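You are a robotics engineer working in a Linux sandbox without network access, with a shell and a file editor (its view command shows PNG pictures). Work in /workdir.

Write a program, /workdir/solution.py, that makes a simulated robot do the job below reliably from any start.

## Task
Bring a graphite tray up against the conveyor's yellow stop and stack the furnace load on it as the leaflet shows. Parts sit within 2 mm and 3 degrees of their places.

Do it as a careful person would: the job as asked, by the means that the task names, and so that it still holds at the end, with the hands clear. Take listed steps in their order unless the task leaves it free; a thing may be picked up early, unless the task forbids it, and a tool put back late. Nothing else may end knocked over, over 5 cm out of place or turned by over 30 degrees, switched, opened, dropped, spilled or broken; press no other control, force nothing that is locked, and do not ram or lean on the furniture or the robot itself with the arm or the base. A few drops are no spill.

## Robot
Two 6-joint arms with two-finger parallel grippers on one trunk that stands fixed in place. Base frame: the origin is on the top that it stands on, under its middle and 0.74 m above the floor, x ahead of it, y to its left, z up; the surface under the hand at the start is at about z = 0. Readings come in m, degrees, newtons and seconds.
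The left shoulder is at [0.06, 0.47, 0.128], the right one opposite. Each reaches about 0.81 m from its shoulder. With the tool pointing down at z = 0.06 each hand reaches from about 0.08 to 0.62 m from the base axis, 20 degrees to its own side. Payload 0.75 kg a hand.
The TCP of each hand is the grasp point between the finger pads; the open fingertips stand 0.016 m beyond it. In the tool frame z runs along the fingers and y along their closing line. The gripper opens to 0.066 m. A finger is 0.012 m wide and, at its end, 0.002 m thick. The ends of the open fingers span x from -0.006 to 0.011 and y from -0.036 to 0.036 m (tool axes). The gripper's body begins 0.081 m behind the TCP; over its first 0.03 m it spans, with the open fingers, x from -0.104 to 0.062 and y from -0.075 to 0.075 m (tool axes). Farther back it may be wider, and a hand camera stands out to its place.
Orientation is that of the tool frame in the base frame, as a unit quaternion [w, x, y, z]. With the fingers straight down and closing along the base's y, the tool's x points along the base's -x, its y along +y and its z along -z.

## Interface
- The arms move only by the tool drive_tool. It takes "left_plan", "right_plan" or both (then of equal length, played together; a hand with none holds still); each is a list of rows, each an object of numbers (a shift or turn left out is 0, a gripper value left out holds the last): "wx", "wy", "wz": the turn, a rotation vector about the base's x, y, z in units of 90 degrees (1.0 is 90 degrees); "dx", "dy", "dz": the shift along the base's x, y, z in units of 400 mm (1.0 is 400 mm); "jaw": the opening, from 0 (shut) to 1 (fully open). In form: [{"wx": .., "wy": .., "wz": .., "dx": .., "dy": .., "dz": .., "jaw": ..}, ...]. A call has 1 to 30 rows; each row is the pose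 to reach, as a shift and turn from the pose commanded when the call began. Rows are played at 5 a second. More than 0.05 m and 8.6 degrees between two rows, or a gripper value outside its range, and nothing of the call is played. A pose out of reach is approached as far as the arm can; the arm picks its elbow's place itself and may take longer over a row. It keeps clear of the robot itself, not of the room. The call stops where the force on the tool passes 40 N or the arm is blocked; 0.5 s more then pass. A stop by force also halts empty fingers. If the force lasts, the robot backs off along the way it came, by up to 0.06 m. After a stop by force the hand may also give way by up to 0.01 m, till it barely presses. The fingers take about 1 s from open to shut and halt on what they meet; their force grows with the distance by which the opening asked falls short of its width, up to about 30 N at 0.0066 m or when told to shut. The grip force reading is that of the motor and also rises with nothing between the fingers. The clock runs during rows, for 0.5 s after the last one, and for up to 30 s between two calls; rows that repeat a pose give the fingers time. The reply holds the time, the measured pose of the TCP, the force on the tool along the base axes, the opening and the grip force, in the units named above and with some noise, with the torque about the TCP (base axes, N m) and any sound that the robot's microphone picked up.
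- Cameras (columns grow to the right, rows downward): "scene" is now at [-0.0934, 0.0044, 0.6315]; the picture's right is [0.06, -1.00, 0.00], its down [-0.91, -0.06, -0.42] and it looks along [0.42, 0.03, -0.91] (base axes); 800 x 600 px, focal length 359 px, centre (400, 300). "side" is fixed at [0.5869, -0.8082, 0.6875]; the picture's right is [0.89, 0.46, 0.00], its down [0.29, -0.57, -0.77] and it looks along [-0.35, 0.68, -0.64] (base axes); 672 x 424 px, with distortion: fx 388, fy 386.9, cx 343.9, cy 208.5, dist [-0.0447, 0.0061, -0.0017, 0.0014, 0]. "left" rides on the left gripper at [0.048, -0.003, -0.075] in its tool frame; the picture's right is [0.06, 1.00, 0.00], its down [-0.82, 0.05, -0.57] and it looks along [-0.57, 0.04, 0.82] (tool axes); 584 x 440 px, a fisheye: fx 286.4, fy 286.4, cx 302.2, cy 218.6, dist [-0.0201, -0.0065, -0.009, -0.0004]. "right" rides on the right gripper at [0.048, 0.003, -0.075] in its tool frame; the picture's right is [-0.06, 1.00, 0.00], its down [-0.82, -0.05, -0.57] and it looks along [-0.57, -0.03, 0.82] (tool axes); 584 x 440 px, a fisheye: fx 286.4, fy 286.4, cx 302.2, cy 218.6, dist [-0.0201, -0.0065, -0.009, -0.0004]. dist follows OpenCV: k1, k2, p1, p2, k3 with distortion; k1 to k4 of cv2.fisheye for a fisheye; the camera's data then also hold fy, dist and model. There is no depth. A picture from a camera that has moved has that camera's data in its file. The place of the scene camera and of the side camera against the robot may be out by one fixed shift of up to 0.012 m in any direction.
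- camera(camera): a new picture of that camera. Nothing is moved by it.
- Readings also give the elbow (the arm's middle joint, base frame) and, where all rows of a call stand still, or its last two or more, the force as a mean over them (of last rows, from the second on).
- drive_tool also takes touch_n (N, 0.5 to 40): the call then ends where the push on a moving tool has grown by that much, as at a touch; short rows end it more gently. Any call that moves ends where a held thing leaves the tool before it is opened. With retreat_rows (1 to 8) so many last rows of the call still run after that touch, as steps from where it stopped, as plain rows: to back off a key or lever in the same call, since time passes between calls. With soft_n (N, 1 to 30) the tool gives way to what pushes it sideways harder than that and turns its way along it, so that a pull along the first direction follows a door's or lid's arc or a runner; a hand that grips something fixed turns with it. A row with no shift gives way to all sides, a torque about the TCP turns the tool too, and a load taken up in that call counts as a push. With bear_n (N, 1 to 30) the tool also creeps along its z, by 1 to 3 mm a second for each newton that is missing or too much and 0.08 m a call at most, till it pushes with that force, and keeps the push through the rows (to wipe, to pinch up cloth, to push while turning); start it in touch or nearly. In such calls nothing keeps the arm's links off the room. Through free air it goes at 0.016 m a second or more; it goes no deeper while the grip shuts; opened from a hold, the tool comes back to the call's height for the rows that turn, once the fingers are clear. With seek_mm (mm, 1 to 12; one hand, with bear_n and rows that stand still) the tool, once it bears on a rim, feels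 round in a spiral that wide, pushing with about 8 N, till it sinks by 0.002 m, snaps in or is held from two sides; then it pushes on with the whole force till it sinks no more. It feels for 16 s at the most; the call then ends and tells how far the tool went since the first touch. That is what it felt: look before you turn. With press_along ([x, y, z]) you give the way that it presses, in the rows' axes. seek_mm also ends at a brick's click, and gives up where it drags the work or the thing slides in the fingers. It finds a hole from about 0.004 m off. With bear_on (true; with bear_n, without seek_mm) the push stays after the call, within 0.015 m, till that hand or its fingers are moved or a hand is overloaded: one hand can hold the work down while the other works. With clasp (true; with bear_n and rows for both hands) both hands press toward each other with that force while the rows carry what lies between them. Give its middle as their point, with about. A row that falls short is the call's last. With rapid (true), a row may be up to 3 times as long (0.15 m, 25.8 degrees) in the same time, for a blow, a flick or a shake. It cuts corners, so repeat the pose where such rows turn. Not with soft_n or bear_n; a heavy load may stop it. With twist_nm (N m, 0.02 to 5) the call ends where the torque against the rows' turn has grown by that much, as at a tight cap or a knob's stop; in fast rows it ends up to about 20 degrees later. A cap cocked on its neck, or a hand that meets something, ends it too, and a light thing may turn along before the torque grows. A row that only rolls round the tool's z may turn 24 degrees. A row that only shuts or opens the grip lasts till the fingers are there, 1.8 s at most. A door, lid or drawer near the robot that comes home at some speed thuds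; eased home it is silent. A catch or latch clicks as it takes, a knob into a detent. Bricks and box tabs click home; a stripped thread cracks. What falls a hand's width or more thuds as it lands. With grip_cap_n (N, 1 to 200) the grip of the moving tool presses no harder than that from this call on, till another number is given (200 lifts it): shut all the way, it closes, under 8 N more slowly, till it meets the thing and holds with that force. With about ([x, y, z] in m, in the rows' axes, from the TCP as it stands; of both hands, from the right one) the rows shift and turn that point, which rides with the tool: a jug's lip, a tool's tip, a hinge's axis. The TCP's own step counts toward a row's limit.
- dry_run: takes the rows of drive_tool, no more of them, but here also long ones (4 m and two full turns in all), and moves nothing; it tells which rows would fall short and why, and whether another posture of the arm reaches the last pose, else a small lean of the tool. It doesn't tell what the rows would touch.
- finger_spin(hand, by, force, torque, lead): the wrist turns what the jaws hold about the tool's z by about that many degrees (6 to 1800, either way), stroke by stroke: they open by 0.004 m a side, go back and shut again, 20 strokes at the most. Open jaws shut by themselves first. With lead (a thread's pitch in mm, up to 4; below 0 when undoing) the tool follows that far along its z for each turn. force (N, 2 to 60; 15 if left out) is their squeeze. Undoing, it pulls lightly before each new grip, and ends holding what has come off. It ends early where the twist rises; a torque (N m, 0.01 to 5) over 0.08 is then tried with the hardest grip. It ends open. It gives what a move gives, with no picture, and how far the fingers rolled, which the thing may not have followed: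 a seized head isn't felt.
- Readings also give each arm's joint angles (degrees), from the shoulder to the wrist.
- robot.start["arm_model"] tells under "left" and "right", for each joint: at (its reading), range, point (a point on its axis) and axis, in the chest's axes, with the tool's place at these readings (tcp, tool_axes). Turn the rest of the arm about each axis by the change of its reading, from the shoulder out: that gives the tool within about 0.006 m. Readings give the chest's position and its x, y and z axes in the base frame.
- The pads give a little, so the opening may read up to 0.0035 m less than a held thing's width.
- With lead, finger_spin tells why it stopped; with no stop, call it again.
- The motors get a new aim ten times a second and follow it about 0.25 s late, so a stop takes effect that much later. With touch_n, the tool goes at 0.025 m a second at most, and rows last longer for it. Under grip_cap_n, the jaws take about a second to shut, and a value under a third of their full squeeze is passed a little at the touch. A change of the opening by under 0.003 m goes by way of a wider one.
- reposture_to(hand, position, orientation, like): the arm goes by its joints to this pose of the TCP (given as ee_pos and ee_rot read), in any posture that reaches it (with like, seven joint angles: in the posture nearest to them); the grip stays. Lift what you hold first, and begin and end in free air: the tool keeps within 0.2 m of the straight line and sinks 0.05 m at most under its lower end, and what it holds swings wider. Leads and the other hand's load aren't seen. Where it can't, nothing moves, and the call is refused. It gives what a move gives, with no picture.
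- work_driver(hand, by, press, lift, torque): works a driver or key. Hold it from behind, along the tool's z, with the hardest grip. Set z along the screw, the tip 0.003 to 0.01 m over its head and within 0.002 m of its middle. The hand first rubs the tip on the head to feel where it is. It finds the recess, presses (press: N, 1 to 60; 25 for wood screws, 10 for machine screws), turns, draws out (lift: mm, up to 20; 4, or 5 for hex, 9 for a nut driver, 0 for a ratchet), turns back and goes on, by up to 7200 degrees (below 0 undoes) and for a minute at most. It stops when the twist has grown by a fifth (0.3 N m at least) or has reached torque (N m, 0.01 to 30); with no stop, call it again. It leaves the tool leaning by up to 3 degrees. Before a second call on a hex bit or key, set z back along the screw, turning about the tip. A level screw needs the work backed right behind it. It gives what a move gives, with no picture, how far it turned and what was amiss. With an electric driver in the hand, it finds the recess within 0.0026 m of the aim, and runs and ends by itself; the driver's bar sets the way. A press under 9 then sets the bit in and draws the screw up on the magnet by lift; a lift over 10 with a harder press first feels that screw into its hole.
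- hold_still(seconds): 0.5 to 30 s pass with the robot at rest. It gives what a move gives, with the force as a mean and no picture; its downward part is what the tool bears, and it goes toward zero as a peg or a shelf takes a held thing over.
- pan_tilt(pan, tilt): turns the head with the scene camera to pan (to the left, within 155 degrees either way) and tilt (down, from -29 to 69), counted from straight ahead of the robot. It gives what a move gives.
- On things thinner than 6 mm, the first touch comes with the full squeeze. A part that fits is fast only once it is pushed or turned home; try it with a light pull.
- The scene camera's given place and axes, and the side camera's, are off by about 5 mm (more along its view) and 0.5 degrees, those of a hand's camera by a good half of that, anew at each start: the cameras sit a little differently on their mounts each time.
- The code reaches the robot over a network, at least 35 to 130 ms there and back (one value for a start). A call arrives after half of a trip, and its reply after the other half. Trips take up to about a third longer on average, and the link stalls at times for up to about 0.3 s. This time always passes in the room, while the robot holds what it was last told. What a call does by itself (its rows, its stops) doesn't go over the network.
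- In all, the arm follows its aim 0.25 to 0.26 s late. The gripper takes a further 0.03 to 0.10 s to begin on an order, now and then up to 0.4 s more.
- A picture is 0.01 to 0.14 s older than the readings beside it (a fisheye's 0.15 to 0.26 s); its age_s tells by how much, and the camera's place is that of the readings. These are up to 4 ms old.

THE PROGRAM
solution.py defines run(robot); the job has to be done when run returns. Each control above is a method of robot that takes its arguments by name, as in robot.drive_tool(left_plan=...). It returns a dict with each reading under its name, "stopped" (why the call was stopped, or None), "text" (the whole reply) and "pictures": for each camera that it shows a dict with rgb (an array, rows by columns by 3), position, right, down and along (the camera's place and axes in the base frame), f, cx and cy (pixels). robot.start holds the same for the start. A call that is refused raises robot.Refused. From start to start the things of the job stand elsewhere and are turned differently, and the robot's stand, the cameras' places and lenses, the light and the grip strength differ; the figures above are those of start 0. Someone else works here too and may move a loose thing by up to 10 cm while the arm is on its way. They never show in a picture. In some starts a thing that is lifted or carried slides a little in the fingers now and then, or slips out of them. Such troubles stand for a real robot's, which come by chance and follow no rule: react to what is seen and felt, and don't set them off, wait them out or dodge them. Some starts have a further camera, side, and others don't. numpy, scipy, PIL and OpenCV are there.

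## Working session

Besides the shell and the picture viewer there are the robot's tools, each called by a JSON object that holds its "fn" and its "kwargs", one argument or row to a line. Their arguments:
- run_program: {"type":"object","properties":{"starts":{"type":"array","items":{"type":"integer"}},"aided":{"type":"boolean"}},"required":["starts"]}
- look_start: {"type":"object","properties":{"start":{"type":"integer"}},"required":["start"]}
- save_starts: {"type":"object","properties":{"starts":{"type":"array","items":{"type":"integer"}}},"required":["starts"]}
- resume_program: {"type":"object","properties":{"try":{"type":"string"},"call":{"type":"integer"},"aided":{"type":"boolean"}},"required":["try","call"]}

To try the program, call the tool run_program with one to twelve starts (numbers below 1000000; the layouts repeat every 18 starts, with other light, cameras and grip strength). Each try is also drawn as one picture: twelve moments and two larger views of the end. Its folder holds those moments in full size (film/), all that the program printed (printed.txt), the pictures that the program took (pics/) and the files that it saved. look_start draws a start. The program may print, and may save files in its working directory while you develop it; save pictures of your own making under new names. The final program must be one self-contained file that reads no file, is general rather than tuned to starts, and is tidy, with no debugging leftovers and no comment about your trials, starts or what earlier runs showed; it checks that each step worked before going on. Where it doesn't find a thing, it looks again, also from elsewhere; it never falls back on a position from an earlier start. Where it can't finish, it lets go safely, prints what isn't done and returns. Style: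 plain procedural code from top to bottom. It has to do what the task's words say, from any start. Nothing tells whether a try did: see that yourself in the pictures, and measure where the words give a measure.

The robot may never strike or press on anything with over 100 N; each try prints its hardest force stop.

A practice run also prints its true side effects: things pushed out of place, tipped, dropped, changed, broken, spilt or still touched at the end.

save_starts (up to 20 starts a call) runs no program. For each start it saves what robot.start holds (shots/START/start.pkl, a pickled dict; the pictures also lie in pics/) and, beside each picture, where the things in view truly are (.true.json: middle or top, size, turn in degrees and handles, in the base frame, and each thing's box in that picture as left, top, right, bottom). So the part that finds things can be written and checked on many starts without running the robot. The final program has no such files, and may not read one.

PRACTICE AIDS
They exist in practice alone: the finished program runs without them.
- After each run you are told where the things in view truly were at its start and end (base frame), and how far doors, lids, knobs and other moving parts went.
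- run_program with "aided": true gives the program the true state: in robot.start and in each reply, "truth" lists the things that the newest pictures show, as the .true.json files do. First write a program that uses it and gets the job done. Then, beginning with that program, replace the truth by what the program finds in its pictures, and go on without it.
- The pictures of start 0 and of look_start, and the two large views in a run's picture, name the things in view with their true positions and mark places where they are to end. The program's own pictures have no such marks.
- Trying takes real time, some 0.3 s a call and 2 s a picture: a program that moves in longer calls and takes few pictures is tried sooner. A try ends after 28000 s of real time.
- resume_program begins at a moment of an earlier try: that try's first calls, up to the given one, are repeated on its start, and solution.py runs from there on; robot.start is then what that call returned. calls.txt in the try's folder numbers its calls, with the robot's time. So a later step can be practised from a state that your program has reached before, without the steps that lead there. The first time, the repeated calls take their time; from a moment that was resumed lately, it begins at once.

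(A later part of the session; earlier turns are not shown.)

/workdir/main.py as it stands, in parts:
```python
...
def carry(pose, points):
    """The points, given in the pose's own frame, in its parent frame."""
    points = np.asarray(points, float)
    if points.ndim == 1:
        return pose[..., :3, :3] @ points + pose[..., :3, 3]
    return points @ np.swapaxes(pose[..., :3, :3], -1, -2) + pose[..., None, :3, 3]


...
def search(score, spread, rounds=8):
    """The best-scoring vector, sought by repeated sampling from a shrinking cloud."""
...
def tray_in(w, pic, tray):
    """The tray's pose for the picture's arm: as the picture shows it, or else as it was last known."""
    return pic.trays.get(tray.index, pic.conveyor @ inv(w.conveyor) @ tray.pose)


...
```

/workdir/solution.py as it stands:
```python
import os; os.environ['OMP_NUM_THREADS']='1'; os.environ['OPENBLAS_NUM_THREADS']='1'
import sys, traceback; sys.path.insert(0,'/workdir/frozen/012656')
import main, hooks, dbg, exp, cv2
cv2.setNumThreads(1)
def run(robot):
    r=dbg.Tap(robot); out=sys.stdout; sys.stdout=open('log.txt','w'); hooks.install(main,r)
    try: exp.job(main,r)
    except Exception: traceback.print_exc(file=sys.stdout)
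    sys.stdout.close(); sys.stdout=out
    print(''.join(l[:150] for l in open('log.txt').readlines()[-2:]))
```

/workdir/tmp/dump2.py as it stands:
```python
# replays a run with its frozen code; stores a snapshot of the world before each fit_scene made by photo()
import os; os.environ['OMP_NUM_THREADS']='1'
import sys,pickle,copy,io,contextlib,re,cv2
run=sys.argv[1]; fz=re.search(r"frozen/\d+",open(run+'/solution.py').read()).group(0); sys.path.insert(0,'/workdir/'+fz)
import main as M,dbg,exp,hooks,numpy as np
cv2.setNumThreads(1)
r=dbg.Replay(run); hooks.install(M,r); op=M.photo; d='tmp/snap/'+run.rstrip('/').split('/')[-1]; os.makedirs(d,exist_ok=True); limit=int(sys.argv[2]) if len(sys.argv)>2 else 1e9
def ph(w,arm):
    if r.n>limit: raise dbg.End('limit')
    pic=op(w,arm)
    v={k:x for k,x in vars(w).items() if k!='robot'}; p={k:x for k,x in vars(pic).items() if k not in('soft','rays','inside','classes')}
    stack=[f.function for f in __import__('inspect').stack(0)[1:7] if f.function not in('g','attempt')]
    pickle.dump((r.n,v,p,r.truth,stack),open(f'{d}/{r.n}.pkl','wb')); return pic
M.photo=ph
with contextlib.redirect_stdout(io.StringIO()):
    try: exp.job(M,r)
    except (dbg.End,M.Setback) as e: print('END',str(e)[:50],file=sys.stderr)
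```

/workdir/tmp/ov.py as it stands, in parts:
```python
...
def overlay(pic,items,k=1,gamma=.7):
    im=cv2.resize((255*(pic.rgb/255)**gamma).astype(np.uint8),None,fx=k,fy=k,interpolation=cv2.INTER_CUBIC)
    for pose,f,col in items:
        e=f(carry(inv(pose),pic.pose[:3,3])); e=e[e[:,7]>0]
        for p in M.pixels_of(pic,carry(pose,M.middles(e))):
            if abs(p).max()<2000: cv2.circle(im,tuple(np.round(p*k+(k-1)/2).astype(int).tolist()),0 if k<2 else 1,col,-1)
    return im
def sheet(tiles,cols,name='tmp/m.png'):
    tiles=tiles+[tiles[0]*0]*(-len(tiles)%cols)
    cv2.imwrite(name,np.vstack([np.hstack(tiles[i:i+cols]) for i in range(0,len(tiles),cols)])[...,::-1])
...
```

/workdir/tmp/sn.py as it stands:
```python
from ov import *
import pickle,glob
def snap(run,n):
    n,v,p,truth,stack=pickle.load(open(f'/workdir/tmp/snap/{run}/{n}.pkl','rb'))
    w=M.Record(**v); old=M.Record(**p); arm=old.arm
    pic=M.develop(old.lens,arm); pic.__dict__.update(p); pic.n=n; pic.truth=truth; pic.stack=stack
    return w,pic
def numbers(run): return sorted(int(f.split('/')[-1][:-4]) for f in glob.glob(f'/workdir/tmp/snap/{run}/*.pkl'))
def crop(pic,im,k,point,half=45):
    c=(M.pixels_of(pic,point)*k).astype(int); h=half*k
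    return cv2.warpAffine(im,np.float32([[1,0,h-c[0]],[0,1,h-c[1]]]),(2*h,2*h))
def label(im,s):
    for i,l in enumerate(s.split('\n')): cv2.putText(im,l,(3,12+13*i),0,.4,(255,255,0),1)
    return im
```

{"fn": "run_program", "kwargs": {
  "starts": [36,40,41,43],
  "aided": true
}}

```text
start 36: the program ran to its end; ended at 1037 s after 523 calls; force stops 0; side effects: none; picture: runs/015_start36/film.png
truly, at the start (base frame, m): pocketed graphite tray middle [0.3, 0.115, 0.06], turned -89.0 degrees; pocketed graphite tray middle [0.3, 0.398, 0.06], turned -91.0 degrees; thick iron ring middle [0.259, -0.205, 0.007], turned -65.0 degrees; flanged iron bush middle [0.482, -0.214, 0.011], turned -36.0 degrees; thick iron ring middle [0.132, -0.152, 0.007], turned 174.0 degrees; flanged iron bush middle [0.133, -0.36, 0.011], turned 28.0 degrees; thick iron ring middle [0.241, -0.386, 0.007], turned -3.0 degrees; flanged iron bush middle [0.524, -0.361, 0.011], turned 65.0 degrees; thick iron ring middle [0.382, -0.226, 0.007], turned 37.0 degrees; flanged iron bush middle [0.475, -0.48, 0.011], turned -104.0 degrees; thick iron ring middle [0.411, -0.164, 0.007], turned 154.0 degrees; flanged iron bush middle [0.156, -0.229, 0.011], turned -54.0 degrees; thick iron ring middle [0.374, -0.313, 0.007], turned 77.0 degrees; flanged iron bush middle [0.434, -0.37, 0.011], turned -7.0 degrees; ceramic post middle [0.318, -0.312, 0.02], turned -16.0 degrees; ceramic post middle [0.318, -0.37, 0.02], turned -54.0 degrees
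truly, at the end (base frame, m): pocketed graphite tray middle [0.299, 0.029, 0.06], turned -90.0 degrees; pocketed graphite tray middle [0.299, 0.03, 0.098], turned -90.0 degrees; thick iron ring middle [0.347, 0.03, 0.057], turned -67.0 degrees; flanged iron bush middle [0.348, 0.087, 0.099], turned -10.0 degrees; thick iron ring middle [0.348, 0.087, 0.057], turned -164.0 degrees; flanged iron bush middle [0.252, -0.029, 0.099], turned 93.0 degrees; thick iron ring middle [0.252, 0.087, 0.057], turned 56.0 degrees; flanged iron bush middle [0.252, 0.03, 0.099], turned 116.0 degrees; thick iron ring middle [0.347, -0.029, 0.057], turned 50.0 degrees; flanged iron bush middle [0.347, 0.03, 0.099], turned -45.0 degrees; thick iron ring middle [0.252, -0.029, 0.057], turned 143.0 degrees; flanged iron bush middle [0.347, -0.029, 0.099], turned -71.0 degrees; thick iron ring middle [0.252, 0.029, 0.057], turned 112.0 degrees; flanged iron bush middle [0.252, 0.088, 0.099], turned 52.0 degrees; ceramic post middle [0.365, 0.134, 0.07], turned 64.0 degrees; ceramic post middle [0.234, 0.134, 0.07], turned 5.0 degrees
[523 1037s] travel right [ 340.1 -470.   220. ] q [ -4. -92.  95.   8.  88.   1.] miss [ 1.22 -1.41  0.61 -1.5  -0.76  1.47]
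The load is stacked against the stop.

start 40: the program ran to its end; ended at 1135 s after 515 calls; force stops 0; side effects: none; picture: runs/015_start40/film.png
truly, at the start (base frame, m): pocketed graphite tray middle [0.3, 0.165, 0.06], turned -89.0 degrees; pocketed graphite tray middle [0.3, 0.448, 0.06], turned -91.0 degrees; thick iron ring middle [0.226, -0.187, 0.007], turned 127.0 degrees; flanged iron bush middle [0.408, -0.176, 0.011], turned -10.0 degrees; thick iron ring middle [0.106, -0.076, 0.007], turned -85.0 degrees; flanged iron bush middle [0.429, -0.242, 0.011], turned 94.0 degrees; thick iron ring middle [0.109, -0.269, 0.007], turned 20.0 degrees; flanged iron bush middle [0.322, -0.391, 0.011], turned 65.0 degrees; thick iron ring middle [0.327, -0.088, 0.007], turned 112.0 degrees; flanged iron bush middle [0.484, -0.035, 0.011], turned 13.0 degrees; thick iron ring middle [0.347, -0.21, 0.007], turned -175.0 degrees; flanged iron bush middle [0.324, -0.445, 0.011], turned -178.0 degrees; thick iron ring middle [0.283, -0.158, 0.007], turned 35.0 degrees; flanged iron bush middle [0.479, -0.098, 0.011], turned -55.0 degrees; ceramic post middle [0.478, -0.409, 0.02], turned 112.0 degrees; ceramic post middle [0.164, 0.018, 0.02], turned -38.0 degrees
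truly, at the end (base frame, m): pocketed graphite tray middle [0.3, 0.08, 0.06], turned -90.0 degrees; pocketed graphite tray middle [0.3, 0.448, 0.06], turned -91.0 degrees; thick iron ring middle [0.253, 0.138, 0.057], turned 78.0 degrees; flanged iron bush middle [0.408, -0.176, 0.011], turned -10.0 degrees; thick iron ring middle [0.349, 0.136, 0.057], turned 19.0 degrees; flanged iron bush middle [0.429, -0.242, 0.011], turned 94.0 degrees; thick iron ring middle [0.346, 0.021, 0.057], turned 21.0 degrees; flanged iron bush middle [0.322, -0.391, 0.011], turned 65.0 degrees; thick iron ring middle [0.251, 0.022, 0.057], turned 95.0 degrees; flanged iron bush middle [0.484, -0.035, 0.011], turned 13.0 degrees; thick iron ring middle [0.347, 0.08, 0.057], turned -136.0 degrees; flanged iron bush middle [0.324, -0.445, 0.011], turned -178.0 degrees; thick iron ring middle [0.252, 0.08, 0.057], turned 61.0 degrees; flanged iron bush middle [0.479, -0.098, 0.011], turned -55.0 degrees; ceramic post middle [0.235, 0.185, 0.07], turned -163.0 degrees; ceramic post middle [0.366, 0.184, 0.07], turned -75.0 degrees
[515 1135s] travel right [ 340.  -470.1  220. ] q [  2. -93.  96.  -2.  89.   7.] miss [ 0.36 -1.1   1.08 -0.   -0.34  0.38]
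Not done: setting the posts and the second tray; loading the bushes.

start 41: the program ran to its end; ended at 1021 s after 486 calls; force stops 0; side effects: none; picture: runs/015_start41/film.png
truly, at the start (base frame, m): pocketed graphite tray middle [0.3, 0.065, 0.06], turned -89.0 degrees; pocketed graphite tray middle [0.3, 0.348, 0.06], turned -91.0 degrees; thick iron ring middle [0.135, -0.171, 0.007], turned -69.0 degrees; flanged iron bush middle [0.414, -0.27, 0.011], turned 44.0 degrees; thick iron ring middle [0.168, -0.284, 0.007], turned -144.0 degrees; flanged iron bush middle [0.551, -0.517, 0.011], turned 25.0 degrees; thick iron ring middle [0.133, -0.347, 0.007], turned -61.0 degrees; flanged iron bush middle [0.438, -0.382, 0.011], turned 80.0 degrees; thick iron ring middle [0.259, -0.202, 0.007], turned -161.0 degrees; flanged iron bush middle [0.433, 0.05, 0.011], turned 90.0 degrees; thick iron ring middle [0.302, -0.267, 0.007], turned 154.0 degrees; flanged iron bush middle [0.1, -0.049, 0.011], turned 160.0 degrees; thick iron ring middle [0.298, -0.388, 0.007], turned 29.0 degrees; flanged iron bush middle [0.202, -0.355, 0.011], turned 108.0 degrees; ceramic post middle [0.233, -0.536, 0.02], turned -36.0 degrees; ceramic post middle [0.308, -0.471, 0.02], turned -60.0 degrees
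truly, at the end (base frame, m): pocketed graphite tray middle [0.301, -0.021, 0.06], turned -90.0 degrees; pocketed graphite tray middle [0.3, 0.348, 0.06], turned -91.0 degrees; thick iron ring middle [0.127, 0.104, 0.007], turned -111.0 degrees; flanged iron bush middle [0.414, -0.27, 0.011], turned 44.0 degrees; thick iron ring middle [0.349, 0.037, 0.057], turned -143.0 degrees; flanged iron bush middle [0.551, -0.517, 0.011], turned 25.0 degrees; thick iron ring middle [0.349, -0.079, 0.057], turned -68.0 degrees; flanged iron bush middle [0.438, -0.382, 0.011], turned 80.0 degrees; thick iron ring middle [0.253, -0.078, 0.057], turned 176.0 degrees; flanged iron bush middle [0.136, 0.023, 0.011], turned 8.0 degrees; thick iron ring middle [0.253, -0.022, 0.057], turned 175.0 degrees; flanged iron bush middle [0.1, -0.049, 0.011], turned 160.0 degrees; thick iron ring middle [0.349, -0.021, 0.057], turned 68.0 degrees; flanged iron bush middle [0.202, -0.355, 0.011], turned 108.0 degrees; ceramic post middle [0.235, -0.124, 0.07], turned 62.0 degrees; ceramic post middle [0.235, 0.083, 0.07], turned 7.0 degrees
[486 1020s] travel right [ 339.9 -469.9  220. ] q [ -1. -94.  96.   3.  88.  -2.] miss [ 0.22  0.07 -0.2  -0.26  0.11  0.14]
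Not done: setting the posts and the second tray; loading the bushes.

start 43: the program ran to its end; ended at 614 s after 291 calls; force stops 0; side effects: none; picture: runs/015_start43/film.png
truly, at the start (base frame, m): pocketed graphite tray middle [0.3, 0.115, 0.06], turned -89.0 degrees; pocketed graphite tray middle [0.3, 0.398, 0.06], turned -91.0 degrees; thick iron ring middle [0.075, -0.187, 0.007], turned -10.0 degrees; flanged iron bush middle [0.577, -0.31, 0.011], turned 161.0 degrees; thick iron ring middle [0.151, -0.224, 0.007], turned 161.0 degrees; flanged iron bush middle [0.177, -0.157, 0.011], turned -132.0 degrees; thick iron ring middle [0.047, -0.323, 0.007], turned -81.0 degrees; flanged iron bush middle [0.489, -0.445, 0.011], turned -147.0 degrees; thick iron ring middle [0.213, -0.233, 0.007], turned 144.0 degrees; flanged iron bush middle [0.238, -0.328, 0.011], turned -125.0 degrees; thick iron ring middle [0.411, -0.261, 0.007], turned 172.0 degrees; flanged iron bush middle [0.529, -0.179, 0.011], turned 40.0 degrees; thick iron ring middle [0.157, -0.371, 0.007], turned 103.0 degrees; flanged iron bush middle [0.496, -0.337, 0.011], turned -114.0 degrees; ceramic post middle [0.532, -0.101, 0.02], turned 149.0 degrees; ceramic post middle [0.369, -0.146, 0.02], turned 104.0 degrees
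truly, at the end (base frame, m): pocketed graphite tray middle [0.3, 0.03, 0.06], turned -90.0 degrees; pocketed graphite tray middle [0.3, 0.398, 0.06], turned -91.0 degrees; thick iron ring middle [0.251, 0.088, 0.057], turned -25.0 degrees; flanged iron bush middle [0.577, -0.31, 0.011], turned 161.0 degrees; thick iron ring middle [0.348, 0.03, 0.057], turned 146.0 degrees; flanged iron bush middle [0.177, -0.157, 0.011], turned -132.0 degrees; thick iron ring middle [0.349, -0.028, 0.057], turned -131.0 degrees; flanged iron bush middle [0.489, -0.445, 0.011], turned -147.0 degrees; thick iron ring middle [0.348, 0.088, 0.057], turned 142.0 degrees; flanged iron bush middle [0.238, -0.328, 0.011], turned -125.0 degrees; thick iron ring middle [0.252, 0.03, 0.057], turned -145.0 degrees; flanged iron bush middle [0.529, -0.179, 0.011], turned 40.0 degrees; thick iron ring middle [0.248, -0.028, 0.059], turned 161.0 degrees; flanged iron bush middle [0.496, -0.337, 0.011], turned -114.0 degrees; ceramic post middle [0.532, -0.101, 0.02], turned 149.0 degrees; ceramic post middle [0.369, -0.146, 0.02], turned 104.0 degrees
[291 614s] travel right [ 340.  -469.9  220. ] q [  1. -94.  97.  -3.  86.   4.] miss [-0.24  0.09  0.22  0.09  0.29 -0.15]
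Not done: loading the rings; setting the posts and the second tray; loading the bushes.
```

```bash
cd /workdir; for s in 36 40 41 43; do echo == $s; grep -n -i "setback\|giving\|hook\|INSPECTED\|ASIDE\|PUSH\|STACK_\|SQUARE\|REFOUND" runs/015_start$s/log.txt | cut -c1-150; done
```

```text
== 36
82:[75 168s] SQUARE_UP
87:[78 175s] PUSH [ 0 -1  0]
208:Setback: the ring cannot be set down as it is held.
214:[219 446s] ASIDE
249:[245 487s] INSPECTED [True, True, True, True, True, True]
266:[262 520s] ASIDE
370:[360 707s] INSPECTED [True, True, True, True, True, True, True, True, True, True]
372:[360 707s] SQUARE_UP
376:[363 716s] STACK_TRAY
531:[521 1030s] INSPECTED [True, True, True, True, True, True]
== 40
63:[61 140s] SQUARE_UP
68:[64 147s] PUSH [ 0 -1  0]
91:Setback: the ring is no longer where it was.
149:Setback: the ring does not go into its place.
155:[176 405s] ASIDE
163:[183 421s] REFOUND [306.06  78.48  52.62] [-0.08 -0.12 -0.53] ([300, 81, 60], 0, -90.0)
176:Setback: the ring cannot be made out in the fingers.
177:Setback: the left arm was stopped (stopped in row 1 (left hand): the held thing left the tool; the commanded pose is now the measured one).
296:[318 708s] INSPECTED [True, True, True, True, True, True]
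336:[364 811s] ASIDE
366:Setback: the post does not go into its place.
372:[410 918s] ASIDE
379:[416 927s] REFOUND [306.59  78.48  54.04] [ 0.1  -1.12 -0.57] ([300, 81, 60], 0, -90.0)
472:[501 1095s] INSPECTED [True, True, True, True, True, True, True, True, True, True]
474:[501 1095s] SQUARE_UP
479:[504 1106s] PUSH [ 0 -1  0]
486:Setback: the tray cannot be made out.
487:Giving up: the tray cannot be made out.
== 41
69:[62 143s] ASIDE
89:[88 197s] SQUARE_UP
94:[91 205s] PUSH [ 0 -1  0]
217:Setback: the tray cannot be made out.
223:[231 478s] ASIDE
231:[238 493s] REFOUND [297.67 -23.46  53.17] [-0.07 -0.09  0.48] ([301, -21, 60], 0, -90.0)
267:[267 550s] INSPECTED [True, True, True, True, True, True]
372:[368 755s] INSPECTED [True, True, True, True, True, True, True, True, True, True]
374:[368 755s] SQUARE_UP
378:[371 763s] PUSH [ 0 -1  0]
385:Setback: the tray cannot be made out.
393:[387 796s] REFOUND [295.52 -23.1   59.54] [-3.13 -1.97 -0.08] ([301, -21, 60], 0, -90.0)
456:Setback: the tray cannot be made out.
464:[440 930s] REFOUND [296.27 -24.05  59.79] [-1.54 -4.03 -0.32] ([301, -21, 60], 0, -90.0)
474:Setback: the left hand missed the ring.
480:Setback: the ring is no longer where it was.
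504:Setback: the tray cannot be made out.
505:Giving up: the tray cannot be made out.
511:[484 1014s] ASIDE
== 43
69:[63 144s] SQUARE_UP
74:[66 151s] PUSH [ 0 -1  0]
205:Setback: the tray cannot be made out.
211:[230 487s] ASIDE
219:[237 505s] REFOUND [295.25  30.81  60.85] [-4.29 -0.61  0.16] ([300, 30, 60], 0, -90.0)
260:[275 583s] INSPECTED [False]
265:Setback: the ring is no longer where it was.
274:Setback: the ring is no longer where it was.
280:Setback: the ring is no longer where it was.
286:Setback: the ring is no longer where it was.
295:Setback: the ring is no longer where it was.
296:Giving up: the ring is no longer where it was.
```

View /workdir/runs/015_start36/film.png

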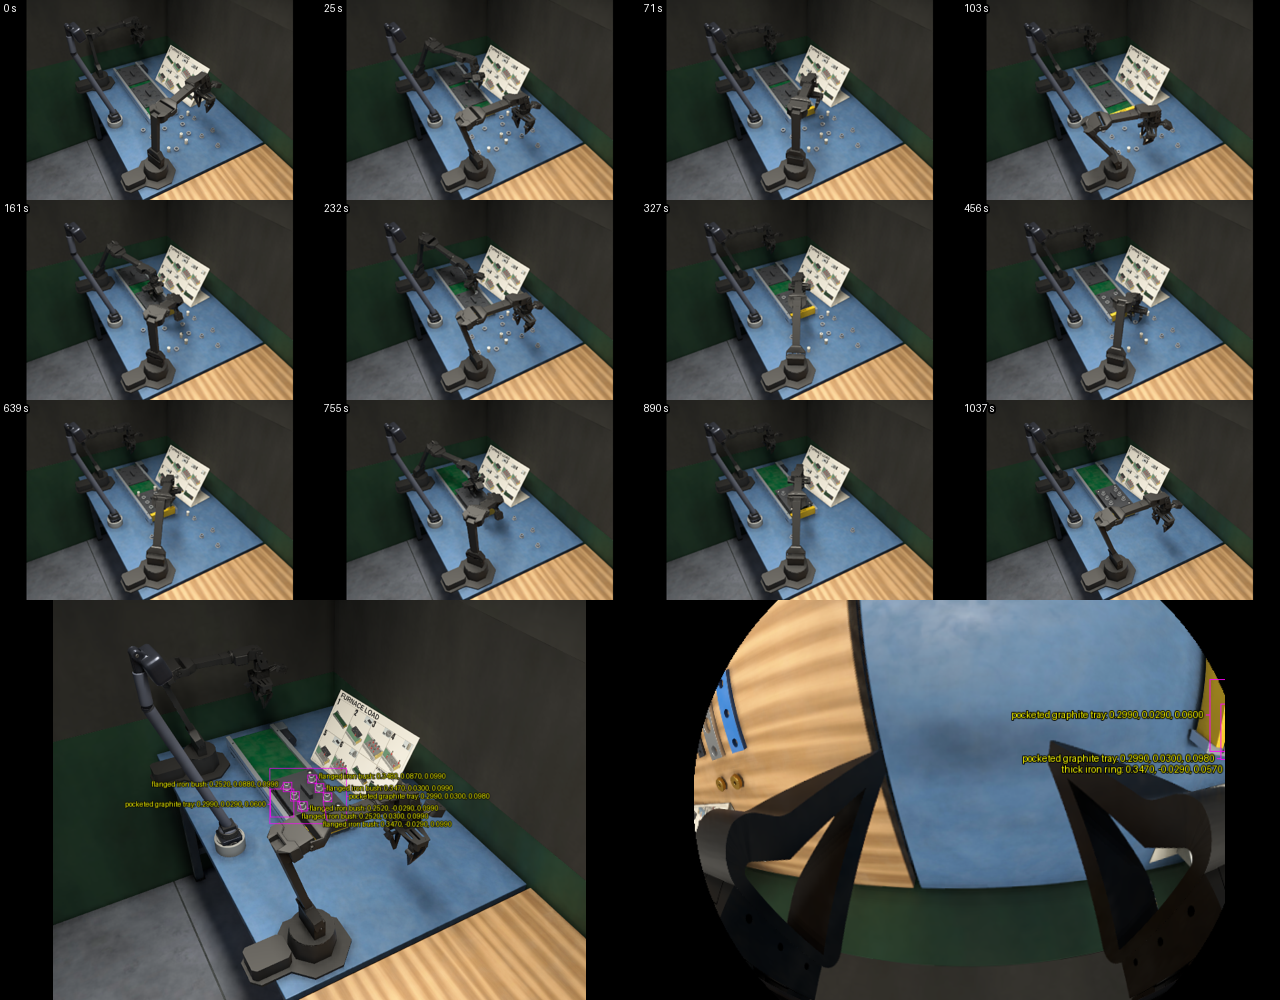

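```bash
cd /workdir && (for s in 43 41; do python3 tmp/dump2.py runs/015_start$s; done) > /dev/null 2>&1 &
cd /workdir && (for s in 40 36; do python3 tmp/dump2.py runs/015_start$s; done) > /dev/null 2>&1 &
cd /workdir; echo 43; sed -n 196,222p runs/015_start43/log.txt | cut -c1-220; echo 41;  sed -n 372,394p runs/015_start41/log.txt | cut -c1-220; echo 40; sed -n 140,178p runs/015_start40/log.txt | cut -c1-220
```

```text
43
[216 461s] photo right False off  [0.   0.81] [ 0 76] {}
[216 461s]   last look 1.00 0.68 [ 2.52  2.17 -1.56]
[218 465s] descend miss [-0.5   0.31 -0.23] [-0.47  0.56 -0.05] tilt 5
[219 467s] CLOSED ring 28.9 grip [ 0.96  0.   21.74] [ 0.1 -0.  -1. ]
[221 470s] photo right False off  [0. 0.] [0 0] {}
[221 470s] inhand True [ 0.14 -0.12 20.65] [5.22 0.53] grasp [ 0.96  0.   21.74]
[222 474s] travel right [250.72 -26.54 105.38] q [ 68. -48.  57.  -3.  85.   3.] miss [ 0.14  0.49  0.17 -0.09  0.03  0.1 ]
[223 474s] photo right True off [ 1.2 -1.9  1.4] [0.73 0.   0.5 ] [201   0 139] {}
[223 474s] inhand True [ 1.12  0.06 18.88] [4.71 0.21] grasp [ 1.12  0.06 18.88]
Setback: the tray cannot be made out.
[224 477s] travel right [130.47 -27.37  53.72] q [ 83. -52.  74.  -4.  71.   3.] miss [ 0.09  0.64  0.03  0.09 -0.04 -0.1 ]
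[225 477s] photo right False off  [0.99 0.   0.87] [23  0 35] {}
[225 477s] inhand True [ 1.24 -0.02 18.72] [3.75 0.91] grasp [ 1.12  0.06 18.88]
[226 480s] settle 1 miss [1.02 0.64 1.93] bias [-0.04 -0.8  -0.75  0.12  0.24 -0.07]
[227 482s] LOWERED ring [1.33 1.11 1.17] lean [ 0.23 -0.08] tool 4 F [-1.9, -6.5, 7.5]
[230 487s] ASIDE
[231 493s] travel right [ 340.  -469.9  220. ] q [  1. -94.  97.  -3.  86.   4.] miss [-0.19 -0.28 -0.14  0.04 -0.02 -0.09]
[232 499s] travel left [228.88 -27.12 195.79] q [-73. -47.  39.   3.  92. -35.] miss [ 0.11  0.43 -0.35 -0.36  0.26  0.04]
[233 499s] photo left True off [1.2 0.8 1.4] [0.8  0.79] [341  76] {}
[234 502s] travel left [276.53  82.47 216.24] q [-55. -56.  50. -15. 103. -58.] miss [ 0.11  0.28  0.36  0.08 -0.25  0.26]
[235 502s] photo left True off [-0.8 -0.3  0.3] [0.92 0.71 0.93] [399  76  50] {1: (([  0.35, 491.17,  52.97]), ([-0.01,  0.02, -0.55]))}
[236 505s] travel left [258.57  46.19 212.08] q [-63. -50.  41.  -6. 105. -31.] miss [-0.03  0.37 -0.31 -0.01  0.36  0.01]
[237 505s] photo left True off [-0.2 -0.3  1. ] [0.91 0.73] [358  76] {}
[237 505s] REFOUND [295.25  30.81  60.85] [-4.29 -0.61  0.16] ([300, 30, 60], 0, -90.0)
[237 505s] RECOVERED 16
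[237 505s] PICK left ring(131,-29,7 lean 0 to 0) ([134, -31, 7], 0, 139.0)
[238 512s] travel left [131.33 -30.89  72.  ] q [-82. -45.  59.  -2.  75.   9.] miss [ 0.2   0.27 -0.4   0.01  0.29 -0.17]
41
[368 755s] INSPECTED [True, True, True, True, True, True, True, True, True, True]
[368 755s] MAKE_ROOM
[368 755s] SQUARE_UP
[370 763s] travel right [ 297.93 -151.02  165.  ] q [ 37. -85. 108.  48.  48. 101.] miss [-0.29 -0.05  0.06  0.24  0.05 -0.27]
[371 763s] photo right True off [0.2 2.9 1.5] [0.94 0.74 0.57] [230  77  36] {0: (([  0.62, 123.55,  52.86]), ([ 0.  , -0.03,  0.22]))}
[371 763s] SIGHT [ 0.62  1.05 -0.14] [ 0.   -0.03  0.22] tool [341.42 470.4  223.19] F [5.0, -0.5, 1.6] ([301, -20, 60], 0, -90.0)
[371 763s] PUSH [ 0 -1  0]
[372 768s] travel left [296.91  42.8  123.07] q [-57. -63.  79. -11.  55.  39.] miss [-0.11 -0.23  0.33  0.02 -0.34  0.03]
[373 771s] settle 1 miss [ 0.27 -0.51  0.44] bias [-0.06 -0.88 -0.43 -0.01 -0.02 -0.21]
[375 775s] descend miss [ 0.18 -0.08  1.24] [-0.07  0.03 -0.2 ] tilt 20
[377 776s] photo right True off [0.1 2.2 2. ] [0.93 0.75 0.6 ] [232  77  34] {0: (([  0.83, 127.62,  52.87]), ([-0.01, -0.03,  0.29]))}
[377 776s] SIGHT [ 0.83  5.12 -0.13] [-0.01 -0.03  0.29] tool [296.76  21.96  75.57] F [-2.8, 7.2, -1.7] ([301, -20, 60], 0, -90.0)
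[379 779s] photo right True off [0.3 2.1 2. ] [0.93 0.75 0.4 ] [232  77  61] {}
Setback: the tray cannot be made out.
[381 787s] travel right [ 339.9 -469.9  220. ] q [ -1. -94.  96.   3.  88.  -2.] miss [-0.12 -0.33  0.16 -0.02 -0.06  0.18]
[382 791s] travel left [217.82 -57.86 190.65] q [-77. -46.  39.  11.  83. -38.] miss [-0.19 -0.01  0.17 -0.08 -0.04 -0.19]
[383 791s] photo left True off [0.  0.9 0.8] [0.79 0.76] [328  77] {}
[384 794s] travel left [257.76  51.31 218.51] q [-63. -53.  44.  -4. 102. -47.] miss [ 0.17  0.3   0.28 -0.15  0.24 -0.15]
[385 794s] photo left True off [-1.6  0.8  1.8] [0.93 0.65 0.83] [345  77  98] {1: (([  0.51, 491.06,  52.95]), ([-0.02,  0.03, -0.58]))}
[386 796s] travel left [245.54  14.79 211.87] q [-69. -51.  41.   1.  98. -33.] miss [-0.22 -0.13  0.27  0.18 -0.42 -0.48]
[387 796s] photo left True off [-1.2  1.1  1.8] [0.9  0.8  0.87] [331  77  55] {1: (([  0.52, 491.05,  52.93]), ([-0.01,  0.03, -0.58]))}
[387 796s] REFOUND [295.52 -23.1   59.54] [-3.13 -1.97 -0.08] ([301, -21, 60], 0, -90.0)
[387 796s] RECOVERED 16
40
[144 326s] LOWERED ring [-0.03 -0.39  2.48] lean [-0.11  0.56] tool 22 F [-4.5, -13.4, 5.4]
[146 328s] photo right True off [-0.6  1.   0.4] [0.83 0.   0.84 0.93] [ 60   0 119  70] {0: (([ -0.18, 123.84,  52.76]), ([-0.04,  0.06, -0.11])), 1: (([  0.46, 490.85,  52.88]), ([ 0.01,  0.02, -0.5 ]))}
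[146 328s] inhand True [ 1.23  0.08 22.72] [-16.69  -0.4 ] grasp [ 4.09  0.   22.04]
[154 352s] settle 8 miss [-1.28  0.17 -0.7 ] bias [-0.07 -1.42 -0.32  0.05 -0.14 -0.01]
[155 354s] LOWERED ring [-0.84  1.35  2.5 ] lean [0.02 0.35] tool 17 F [-0.3, 0.4, 7.0]
[157 356s] photo right True off [-0.   0.4  0.5] [0.86 0.   0.86 0.94] [ 58   0 116  76] {0: (([ -0.05, 124.35,  52.75]), ([-0.01,  0.06, -0.36])), 1: (([  0.46, 490.83,  52.88]), ([ 0.02,  0.02, -0.5 ]))}
[157 356s] inhand True [ 1.26  0.07 22.9 ] [-12.47  -0.18] grasp [ 4.09  0.   22.04]
[165 379s] settle 8 miss [-0.27 -1.69 -2.49] bias [-0.06  1.82 -7.14  0.1   3.42 -0.25]
[166 380s] LOWERED ring [-1.41 -7.18  2.15] lean [-0.33 -0.11] tool 13 F [1.4, 2.4, 7.7]
Setback: the ring does not go into its place.
[168 389s] travel right [139.51 -53.72  57.63] q [ 80. -66.  97.  -2.  48.   2.] miss [ 0.16  2.57 -6.65  0.12  3.41 -0.08]
[169 389s] photo right True off [-0.5 -1.3  0.4] [0.92 0.  ] [79  0] {}
[169 389s] inhand True [ 4.86  0.08 22.26] [-26.04   0.02] grasp [ 4.09  0.   22.04]
[172 398s] settle 3 miss [-0.56 -0.84  0.33] bias [-0.02 -0.81 -0.47  0.44 -0.   -0.43]
[173 400s] LOWERED ring [0.86 2.14 1.98] lean [ 0.14 -0.38] tool 27 F [-0.2, -7.0, 8.4]
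[176 405s] ASIDE
[177 411s] travel right [ 340.  -470.1  220. ] q [  2. -93.  96.  -2.  89.   7.] miss [ 0.39 -0.37  0.11  0.35  0.02  0.15]
[178 416s] travel left [252.75  12.18 211.5 ] q [-68. -48.  36.   3. 104. -31.] miss [-0.05  0.27 -0.56  0.05  0.27  0.31]
[179 416s] photo left True off [0.3 0.4 0.3] [0.95 0.75] [354  77] {}
[180 419s] travel left [287.87 145.25 222.36] q [-52. -62.  58.  -4. 110. -27.] miss [ 0.   -0.07  0.65  0.31 -0.62  0.28]
[181 419s] photo left True off [-0.8 -0.   0.8] [0.97 0.7  0.92] [351  77 113] {1: (([  0.45, 490.88,  52.92]), ([ 0.  ,  0.02, -0.52]))}
[182 421s] travel left [286.76  81.68 222.3 ] q [-56. -51.  40.  -8. 114. -43.] miss [ 0.05 -0.06  0.09  0.15  0.13  0.18]
[183 421s] photo left True off [-0.6  0.4  0.5] [0.93 0.7 ] [354  77] {}
[183 421s] REFOUND [306.06  78.48  52.62] [-0.08 -0.12 -0.53] ([300, 81, 60], 0, -90.0)
[183 421s] RECOVERED 16
[183 421s] PICK left ring(141,-48,7 lean 0 to 0) ([135, -45, 7], 0, 158.0)
[184 437s] travel left [141.25 -49.9   72.  ] q [-81. -41.  51.   3.  83.  -4.] miss [ 0.03 -0.17  0.41  0.06 -0.17  0.22]
[185 437s] photo left False off  [0.94 0.77 0.84] [31 77 22] {}
[185 437s] parts 16 bbbbbbpppprrrrr
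[188 445s] settle 2 miss [0.17 1.34 0.24] bias [-0.06 -0.98 -0.6  -0.11  0.21 -0.08]
[189 445s] photo left False off  [0.99 0.8 ] [21 77] {}
[189 445s]   last look 1.00 0.70 [-0.35 -0.1   0.32]
[191 449s] descend miss [ 0.76  0.34 -0.93] [ 0.11 -0.11  0.31] tilt 0
[192 450s] CLOSED ring 28.6 grip [ 1.82  0.   20.77] [-0.  0. -1.]
[194 453s] photo left False off  [0.99 0.  ] [24  0] {}
[194 453s] inhand False [ 1.82  0.   20.77] [-0.03  0.  ] grasp [ 1.82  0.   20.77]
Setback: the ring cannot be made out in the fingers.
Setback: the left arm was stopped (stopped in row 1 (left hand): the held thing left the tool; the commanded pose is now the measured one).
[198 461s] travel left [129.82 -30.38 184.87] q [-82. -47.  40.   3. 100.  19.] miss [-0.13  0.64 -0.26 -0.14  0.18 -0.33]
```

```bash
cd /workdir; echo 43; sed -n 172,197p runs/015_start43/log.txt | cut -c1-200; echo 40; sed -n 118,141p runs/015_start40/log.txt | cut -c1-200; sed -n 352,367p runs/015_start40/log.txt | cut -c1-200; sed -n 474,487p runs/015_start40/log.txt | cut -c1-200; echo 41; sed -n 206,217p runs/015_start41/log.txt | cut -c1-200
```

```text
43
[186 395s]   sight ring [-48.   0.] pic 186 sight 1.00 match 0.81 lean 1.0  ([252, 30, 57], 0, -145.0)
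[186 395s] PICK right ring(46,-321,6 lean 0 to -133) ([47, -323, 7], 0, -81.0)
[187 401s] travel right [  45.22 -319.34   70.5 ] q [  98. -111.  140.   -5.   60.   -4.] miss [-0.06 -0.78 -0.34  0.17 -0.11 -0.14]
[188 401s] photo right False off  [0.  0.8] [ 0 76] {}
[188 401s] parts 16 bbbbbbpppprr
[190 406s] settle 1 miss [ 0.36 -0.11  0.59] bias [ 0.   -0.39 -0.42  0.19  0.01  0.03]
[191 406s] photo right False off  [0.   0.83] [ 0 76] {}
[191 406s]   last look 1.00 0.63 [ 0.51 -0.36  1.84]
[192 409s] descend miss [ 0.4  -0.52  1.07] [ 0.13 -0.17 -0.09] tilt 0
[193 410s] CLOSED ring 28.8 grip [ 0.78  0.   22.18] [ 0.  0. -1.]
[195 413s] photo right False off  [0. 0.] [0 0] {}
[195 413s] inhand True [ 1.46  0.06 18.63] [-0.39  0.23] grasp [ 1.46  0.06 18.63]
[196 419s] travel right [347.17 -25.12 103.29] q [ 59. -41.  46.  -4.  84.   1.] miss [-0.17  0.47  0.32  0.07 -0.35  0.21]
[197 419s] photo right True off [-1.  -0.5  0.4] [0.85 0.   0.83] [191   0 112] {0: (([ -0.35, 123.02,  52.93]), ([ 0.02,  0.08, -0.07]))}
[197 419s] inhand True [ 1.64  0.01 18.45] [-0.85  0.16] grasp [ 1.46  0.06 18.63]
[205 442s] settle 8 miss [ 1.2  -0.86 -1.22] bias [-0.1  -1.   -0.7   0.09  0.09 -0.06]
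[206 444s] LOWERED ring [ 0.6  -0.34  1.52] lean [-0.05 -0.05] tool 1 F [-0.5, -2.5, 6.2]
[210 448s] photo right True off [-0.9 -0.3 -0.3] [0.88 0.67 0.83] [224  76 115] {0: (([ -0.24, 123.03,  52.86]), ([ 0.03,  0.08, -0.08]))}
[210 448s]   sight ring [ 48. -58.] pic 210 sight 1.00 match 0.87 lean 0.6  ([349, -28, 57], 0, -131.0)
[210 448s] PICK right ring(158,-373,7 lean 0 to 71) ([157, -371, 7], 0, 103.0)
[211 454s] travel right [ 163.37 -367.77   71.56] q [  47. -109.  138.   -4.   65.    5.] miss [-0.78 -1.3  -0.19  0.25  0.29 -0.72]
[212 454s] photo right False off  [0.  0.8] [ 0 76] {}
[212 454s] parts 16 bbbbbbppppr
[215 461s] settle 2 miss [-0.47 -0.27  0.83] bias [ 0.03 -0.28 -0.6   0.1   0.13  0.15]
[216 461s] photo right False off  [0.   0.81] [ 0 76] {}
[216 461s]   last look 1.00 0.68 [ 2.52  2.17 -1.56]
40
[118 265s] photo left True off [-0.1 -0.2 -0.3] [0.93 0.79 0.9 ] [126  77 127] {0: (([ -0.27, 122.03,  52.68]), ([-0.04,  0.1 ,  0.07]))}
[118 265s]   sight ring [48. 58.] pic 118 sight 1.00 match 0.83 lean 1.9  ([349, 136, 57], 0, 19.0)
[118 265s] PICK right ring(231,-189,6 lean 0 to 2) ([226, -187, 7], 0, 127.0)
[119 272s] travel left [340.  469.9 220. ] q [ -1. -94.  96.   3.  90.   2.] miss [ 0.05 -0.98  0.58  0.09 -0.32  0.43]
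[120 276s] travel right [ 217.84 -211.55   65.38] q [ 60. -93. 131.  -1.  28.   4.] miss [ 0.24  0.86  0.45 -0.2   0.01  0.34]
[121 276s] photo right True off [ 0.4 -1.1 -0. ] [0.79 0.8 ] [143  77] {}
[121 276s] parts 16 bbbbbbpppprrrrr
[123 281s] settle 1 miss [-0.24 -0.99 -1.16] bias [-0.11 -0.58 -0.32  0.13 -0.07 -0.36]
[124 281s] photo right True off [ 0.9 -0.9 -0.2] [0.86 0.79] [119  77] {}
[124 281s]   last look 1.00 0.82 [ 0.35 -0.06  0.11]
[126 285s] descend miss [-1.22 -0.51  0.55] [ 0.09 -0.01  0.49] tilt 25
[127 286s] CLOSED ring 27.9 grip [ 4.09  0.   22.04] [-0.42 -0.   -0.91]
[129 289s] photo right True off [ 0.4 -0.7 -0.4] [0.91 0.  ] [86  0] {}
[129 289s] inhand True [ 2.89  0.06 22.64] [-24.42  -0.04] grasp [ 4.09  0.   22.04]
[130 294s] travel right [256.42 127.15 106.42] q [ 73. -36.  39.  -1.  63.   3.] miss [-0.08  0.29  0.51  0.29  0.09 -0.41]
[131 294s] photo right True off [-0.8  0.9  0.4] [0.82 0.   0.83 0.93] [ 58   0 119  62] {0: (([ -0.28, 123.06,  52.74]), ([-0.02,  0.07, -0.15])), 1: (([  0.46, 490.87,  52.89]), ([ 0.01,  0.01, -0.4
[131 294s] inhand True [ 4.4   0.08 22.16] [-27.93  -0.34] grasp [ 4.09  0.   22.04]
[139 317s] settle 8 miss [-0.02  0.26  0.57] bias [-0.02 -1.07 -0.48 -0.1  -0.11  0.08]
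[140 319s] LOWERED ring [-0.1   0.68  2.68] lean [-0.19  0.11] tool 29 F [-1.8, -6.2, 3.9]
[142 321s] photo right True off [-0.7  0.9  0.2] [0.78 0.   0.82 0.92] [ 45   0 115  64] {0: (([ -0.21, 123.34,  52.68]), ([-0.04,  0.05, -0.06])), 1: (([  0.46, 490.88,  52.92]), ([ 0.  ,  0.01, -0.4
[142 321s] inhand True [ 2.34 -0.1  22.6 ] [-21.6    0.18] grasp [ 4.09  0.   22.04]
[143 324s] settle 1 miss [-0.1  -0.23 -0.76] bias [-0.06 -1.01 -0.68  0.04  0.05 -0.21]
[144 326s] LOWERED ring [-0.03 -0.39  2.48] lean [-0.11  0.56] tool 22 F [-4.5, -13.4, 5.4]
[146 328s] photo right True off [-0.6  1.   0.4] [0.83 0.   0.84 0.93] [ 60   0 119  70] {0: (([ -0.18, 123.84,  52.76]), ([-0.04,  0.06, -0.11])), 1: (([  0.46, 490.85,  52.88]), ([ 0.01,  0.02, -0.5
[381 854s] settle 3 miss [-0.   -0.29 -0.28] bias [ 0.03 -0.72 -0.55 -0.06  0.1   0.06]
[382 856s] LOWERED post [ 0.34 -0.3   2.56] lean [ 0.4 -0.2] tool 0 F [-3.6, 5.4, 10.5]
[384 858s] photo left True off [0.2 0.  0.1] [0.86 0.   0.78 0.94] [121   0  79  27] {0: (([  0.25, 123.64,  52.8 ]), ([-0.09, -0.01, -0.44])), 1: (([  0.48, 490.94,  52.9 ]), ([ 0.01,  0.02, -0.53]))
[384 858s] inhand True [ 1.66  0.04 34.99] [-0.24  0.15] grasp [ 0.91  0.   33.98]
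[386 864s] settle 2 miss [-0.2   0.12 -0.02] bias [ 0.03 -0.65 -0.56  0.02  0.06 -0.1 ]
[387 866s] LOWERED post [ 1.43 -0.97  4.77] lean [-0.01  0.05] tool 0 F [-3.4, 5.0, 13.8]
[389 869s] photo left True off [0.3 0.3 0.2] [0.9  0.   0.81 0.94] [123   0  81  30] {0: (([  0.28, 123.71,  52.78]), ([-0.08, -0.01, -0.49])), 1: (([  0.48, 490.91,  52.89]), ([ 0.01,  0.02, -0.54]))
[389 869s] inhand True [ 1.63  0.08 34.92] [-0.21  0.02] grasp [ 0.91  0.   33.98]
[393 881s] settle 4 miss [-0.03 -0.23 -0.07] bias [-0.   -0.71 -0.5  -0.07  0.01 -0.11]
[394 882s] LOWERED post [ 0.29 -0.53  2.18] lean [ 0.28 -0.22] tool 0 F [-4.9, 7.5, 12.3]
[396 885s] photo left True off [ 0.1 -0.   0.2] [0.88 0.   0.79] [118   0  79] {0: (([  0.31, 123.52,  52.82]), ([-0.07, -0.  , -0.57]))}
[396 885s] inhand True [ 1.68  0.13 34.97] [-0.25 -0.04] grasp [ 0.91  0.   33.98]
[401 900s] settle 5 miss [-0.43  0.09 -0.27] bias [-0.02 -0.65 -0.5   0.1  -0.03 -0.06]
[402 901s] LOWERED post [-0.22  0.27  2.24] lean [ 0.04 -0.18] tool 0 F [-4.1, 5.3, 11.3]
Setback: the post does not go into its place.
[404 908s] travel left [140.29  -1.5   69.97] q [-81. -51.  69.   3.  74.  -3.] miss [ 0.07  0.22  0.07 -0.19 -0.25  0.11]
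[501 1095s] SQUARE_UP
[502 1101s] travel left [340.  469.9 220. ] q [ -2. -94.  96.   3.  90.   1.] miss [ 0.15 -0.31 -0.   -0.04  0.01  0.05]
[503 1106s] travel right [305.86 -50.72 165.  ] q [ 51. -72.  91.  37.  44. 124.] miss [ 0.19 -0.62  0.95 -0.04 -0.82 -0.47]
[504 1106s] photo right True off [-0.6  3.1  0.2] [0.97 0.74 0.71] [222  77  54] {0: (([  0.16, 123.93,  53.68]), ([ 0.05, -1.  , -0.85]))}
[504 1106s] SIGHT [0.16 1.43 0.68] [ 0.05 -1.   -0.85] tool [339.48 470.49 221.55] F [5.0, 0.2, 1.6] ([300, 81, 60], 0, -90.0)
[504 1106s] PUSH [ 0 -1  0]
[505 1111s] travel left [307.   143.49 123.92] q [-47. -75.  96. -14.  58.  54.] miss [ 0.03 -0.02  0.18  0.03 -0.03  0.22]
[507 1117s] settle 2 miss [0.54 0.44 1.06] bias [ 0.06 -0.65 -0.53 -0.04  0.09 -0.09]
[509 1121s] descend miss [ 0.14 -0.29 -0.51] [0.12 0.12 0.19] tilt 20
[511 1122s] photo right True off [0.4 5.1 1.4] [0.95 0.75 0.56] [224  77  40] {0: (([  0.04, 129.89,  53.73]), ([ 0.04, -1.01, -1.  ]))}
[511 1122s] SIGHT [0.04 7.39 0.73] [ 0.04 -1.01 -1.  ] tool [306.34 122.08  76.9 ] F [-3.0, 3.9, -0.6] ([300, 81, 60], 0, -90.0)
[513 1124s] photo right True off [0.7 5.1 1.4] [0.95 0.76 0.32] [224  77  54] {}
Setback: the tray cannot be made out.
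Giving up: the tray cannot be made out.
41
[214 447s] parts 16 bbbbbbppppr
[216 452s] settle 1 miss [0.67 0.35 0.43] bias [ 0.06 -0.65 -0.33  0.   -0.05  0.02]
[217 452s] photo right True off [ 0.1 -1.1  0.1] [0.89 0.69 0.79] [53 77 85] {0: (([  0.46, 122.49,  52.65]), ([-0.02,  0.11,  0.01]))}
[217 452s]   last look 1.00 0.78 [-0.45 -0.09  0.06]
[219 456s] descend miss [ 0.48 -1.26  0.5 ] [-0.15 -0.04 -0.02] tilt 0
[220 457s] CLOSED ring 28.2 grip [ 0.18  0.   21.22] [ 0.01  0.   -1.  ]
[222 460s] photo right True off [ 0.3 -1.3  0.4] [0.95 0.   0.83] [33  0 82] {0: (([  0.48, 122.54,  52.7 ]), ([-0.04,  0.12,  0.  ]))}
[222 460s] inhand True [ 0.22  0.09 20.94] [-0.13  0.33] grasp [ 0.18  0.   21.22]
[223 464s] travel right [250.34 -82.08 105.81] q [ 63. -61.  78.   3.  73.   1.] miss [ 0.09 -0.07  0.47  0.08 -0.26 -0.26]
[224 464s] photo right True off [ 0.1 -0.8  1.1] [0.9  0.   0.52] [187   0 113] {}
[224 464s] inhand True [ 0.26  0.14 20.87] [-0.23 -0.23] grasp [ 0.18  0.   21.22]
Setback: the tray cannot be made out.
```

```bash
cd /workdir; grep -l seek_mm *.py frozen/*/*.py runs/*/solution.py 2>/dev/null | head; cat > tmp/low.py <<'EOF'
import sys,re
for run in sys.argv[1:]:
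    L=open(f'runs/{run}/log.txt').read().split('\n'); print('==',run); cur=''; st=''
    for l in L:
        if ' PICK ' in l:
            if cur: print(cur)
            cur=l.split('] ')[0][1:].split()[0]+' '+l.split('PICK ')[1][0]+' '+l.split('PICK ')[1].split()[1][:4]
        m=re.search(r'settle (\d+)',l)
        if m: st=m.group(1)
        m=re.search(r'LOWERED (\w+) \[(.*?)\].* tool (\d+)',l)
        if m and m.group(1)!='tray': v=[float(x) for x in m.group(2).split()]; cur+=f' | s{st} t{m.group(3)} ({v[0]:.1f},{v[1]:.1f}) h{v[2]:.1f}'
        if 'ASIDE' in l: cur+=' ASIDE'
        if 'Setback' in l: cur+=' SB'
    print(cur)
EOF
python3 tmp/low.py 015_start36 015_start40 015_start41 015_start43
```

```text
== 015_start36
96 l ring | s5 t20 (0.2,0.3) h0.3
118 r ring | s4 t14 (0.4,-0.5) h1.0
140 r ring | s3 t11 (-0.3,0.3) h0.3
161 r ring | s3 t6 (0.2,-0.0) h1.3
181 r ring | s4 t1 (-0.1,0.0) h0.4
201 r ring SB | s1 t1 (1.3,0.1) h0.2 ASIDE
219 r ring | s3 t0 (0.5,-0.2) h1.2
245 r post | s1 t1 (0.3,-0.3) h1.2 ASIDE
262 l post | s3 t0 (-0.3,0.4) h-0.3
284 r post | s4 t25 (1.1,0.7) h0.9
306 r post | s5 t1 (-0.0,0.2) h0.8
328 r post | s3 t1 (0.4,0.1) h-0.1
388 r bush | s7 t24 (1.2,0.0) h0.8
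413 r bush | s2 t15 (-0.6,-0.3) h0.4
433 r bush | s2 t14 (-0.7,0.2) h-0.1
451 r bush | s1 t4 (0.4,-1.0) h2.5 | s1 t4 (-0.0,-0.4) h1.9
473 r bush | s4 t3 (0.0,-0.0) h1.7
494 r bush | s2 t10 (-0.1,-0.6) h-0.2
== 015_start40
84 l ring SB
88 l ring | s3 t1 (0.6,-0.6) h1.4
118 r ring | s8 t29 (-0.1,0.7) h2.7 | s1 t22 (-0.0,-0.4) h2.5 | s8 t17 (-0.8,1.4) h2.5 | s8 t13 (-1.4,-7.2) h2.1 SB | s3 t27 (0.9,2.1) h2.0 ASIDE
183 l ring SB SB
199 l ring | s4 t1 (1.3,-1.0) h0.8
226 r ring | s4 t25 (-0.9,-0.0) h0.2
249 r ring | s3 t15 (0.2,0.6) h1.5
268 r ring | s3 t10 (-0.7,-0.3) h1.2
290 r ring | s5 t10 (-0.0,-0.5) h1.2
318 l post | s6 t1 (0.4,0.1) h-0.1
344 r post | s2 t0 (0.3,0.6) h0.3 ASIDE
364 l post | s3 t0 (0.3,-0.3) h2.6 | s2 t0 (1.4,-1.0) h4.8 | s4 t0 (0.3,-0.5) h2.2 | s5 t0 (-0.2,0.3) h2.2 SB | s1 t1 (0.6,0.7) h0.1 ASIDE
416 l post | s5 t1 (0.8,-0.1) h1.7
438 r post | s3 t5 (-0.1,-0.5) h-1.3
460 r post | s2 t1 (-0.3,-0.2) h2.9 | s1 t1 (-0.3,-0.4) h0.8 SB
== 015_start41
43 l bush | s1 t7 (-0.0,-1.7) h0.3 ASIDE
109 r ring | s2 t15 (-0.4,-0.8) h0.6
129 r ring | s2 t5 (-0.1,-0.7) h1.4
149 r ring | s4 t5 (0.0,-0.9) h0.3
170 r ring | s4 t0 (0.1,-0.9) h0.7
191 r ring | s4 t0 (-0.1,-0.6) h1.2
212 r ring SB | s1 t0 (-0.5,-0.1) h-0.3 ASIDE
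238 r ring | s4 t1 (0.6,0.9) h0.9
267 r post | s4 t26 (0.5,-0.1) h-0.1
287 r post | s3 t17 (-0.1,0.0) h0.0
306 r post | s4 t1 (-0.4,-0.2) h0.2
327 r post | s3 t2 (0.7,0.0) h2.6 | s4 t1 (0.7,0.4) h2.9 | s1 t0 (0.0,0.0) h0.8 SB SB
440 l ring SB
451 l ring SB
453 l ring | s4 t8 (1.3,-1.8) h2.4 | s2 t11 (0.9,-1.3) h2.8 SB | s1 t10 (0.8,-3.0) h2.4 ASIDE
== 015_start43
85 r ring | s6 t20 (0.2,-0.0) h2.7 | s5 t21 (0.2,0.9) h3.2 | s2 t14 (0.1,-0.3) h0.8
123 r ring | s3 t15 (-0.2,-0.6) h1.9
144 r ring | s3 t15 (0.0,-0.4) h0.9
164 r ring | s5 t6 (-0.1,-0.1) h1.4
186 r ring | s8 t1 (0.6,-0.3) h1.5
210 r ring SB | s1 t4 (1.3,1.1) h1.2 ASIDE
237 l ring | s4 t7 (-0.2,2.5) h-4.2
275 l ring SB
279 l ring SB
281 l ring SB
283 l ring SB
287 l ring SB
```

```bash
cd /workdir; wait; sleep 100; ls tmp/snap/015_start43 | wc -l; ls tmp/snap/015_start41 | wc -l; ls tmp/snap/015_start40 | wc -l; ls tmp/snap/015_start36 | wc -l; pgrep -f dump2
```

```text
86
109
132
34
5921
5922
```

```bash
cd /workdir; cat > tmp/v1.py <<'EOF'
from sn import *
tiles=[]
for a in sys.argv[1:]:
    run,n=a.split(':'); w,pic=snap(run,int(n))
    items=[(pic.conveyor,M.conveyor_edges,(255,0,0))]+[(M.tray_in(w,pic,t),M.tray_edges,(0,255,255)) for t in w.trays[:1]]
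    im=overlay(pic,items,2); raw=overlay(pic,[],2)
    c=carry(w.trays[0].pose,(0,-.02,0))
    tiles+= [label(crop(pic,raw,2,c,160),a),crop(pic,im,2,c,160)]
sheet(tiles,2)
EOF
python3 tmp/v1.py 015_start43:223 015_start41:224
```

```text
(no output)
```

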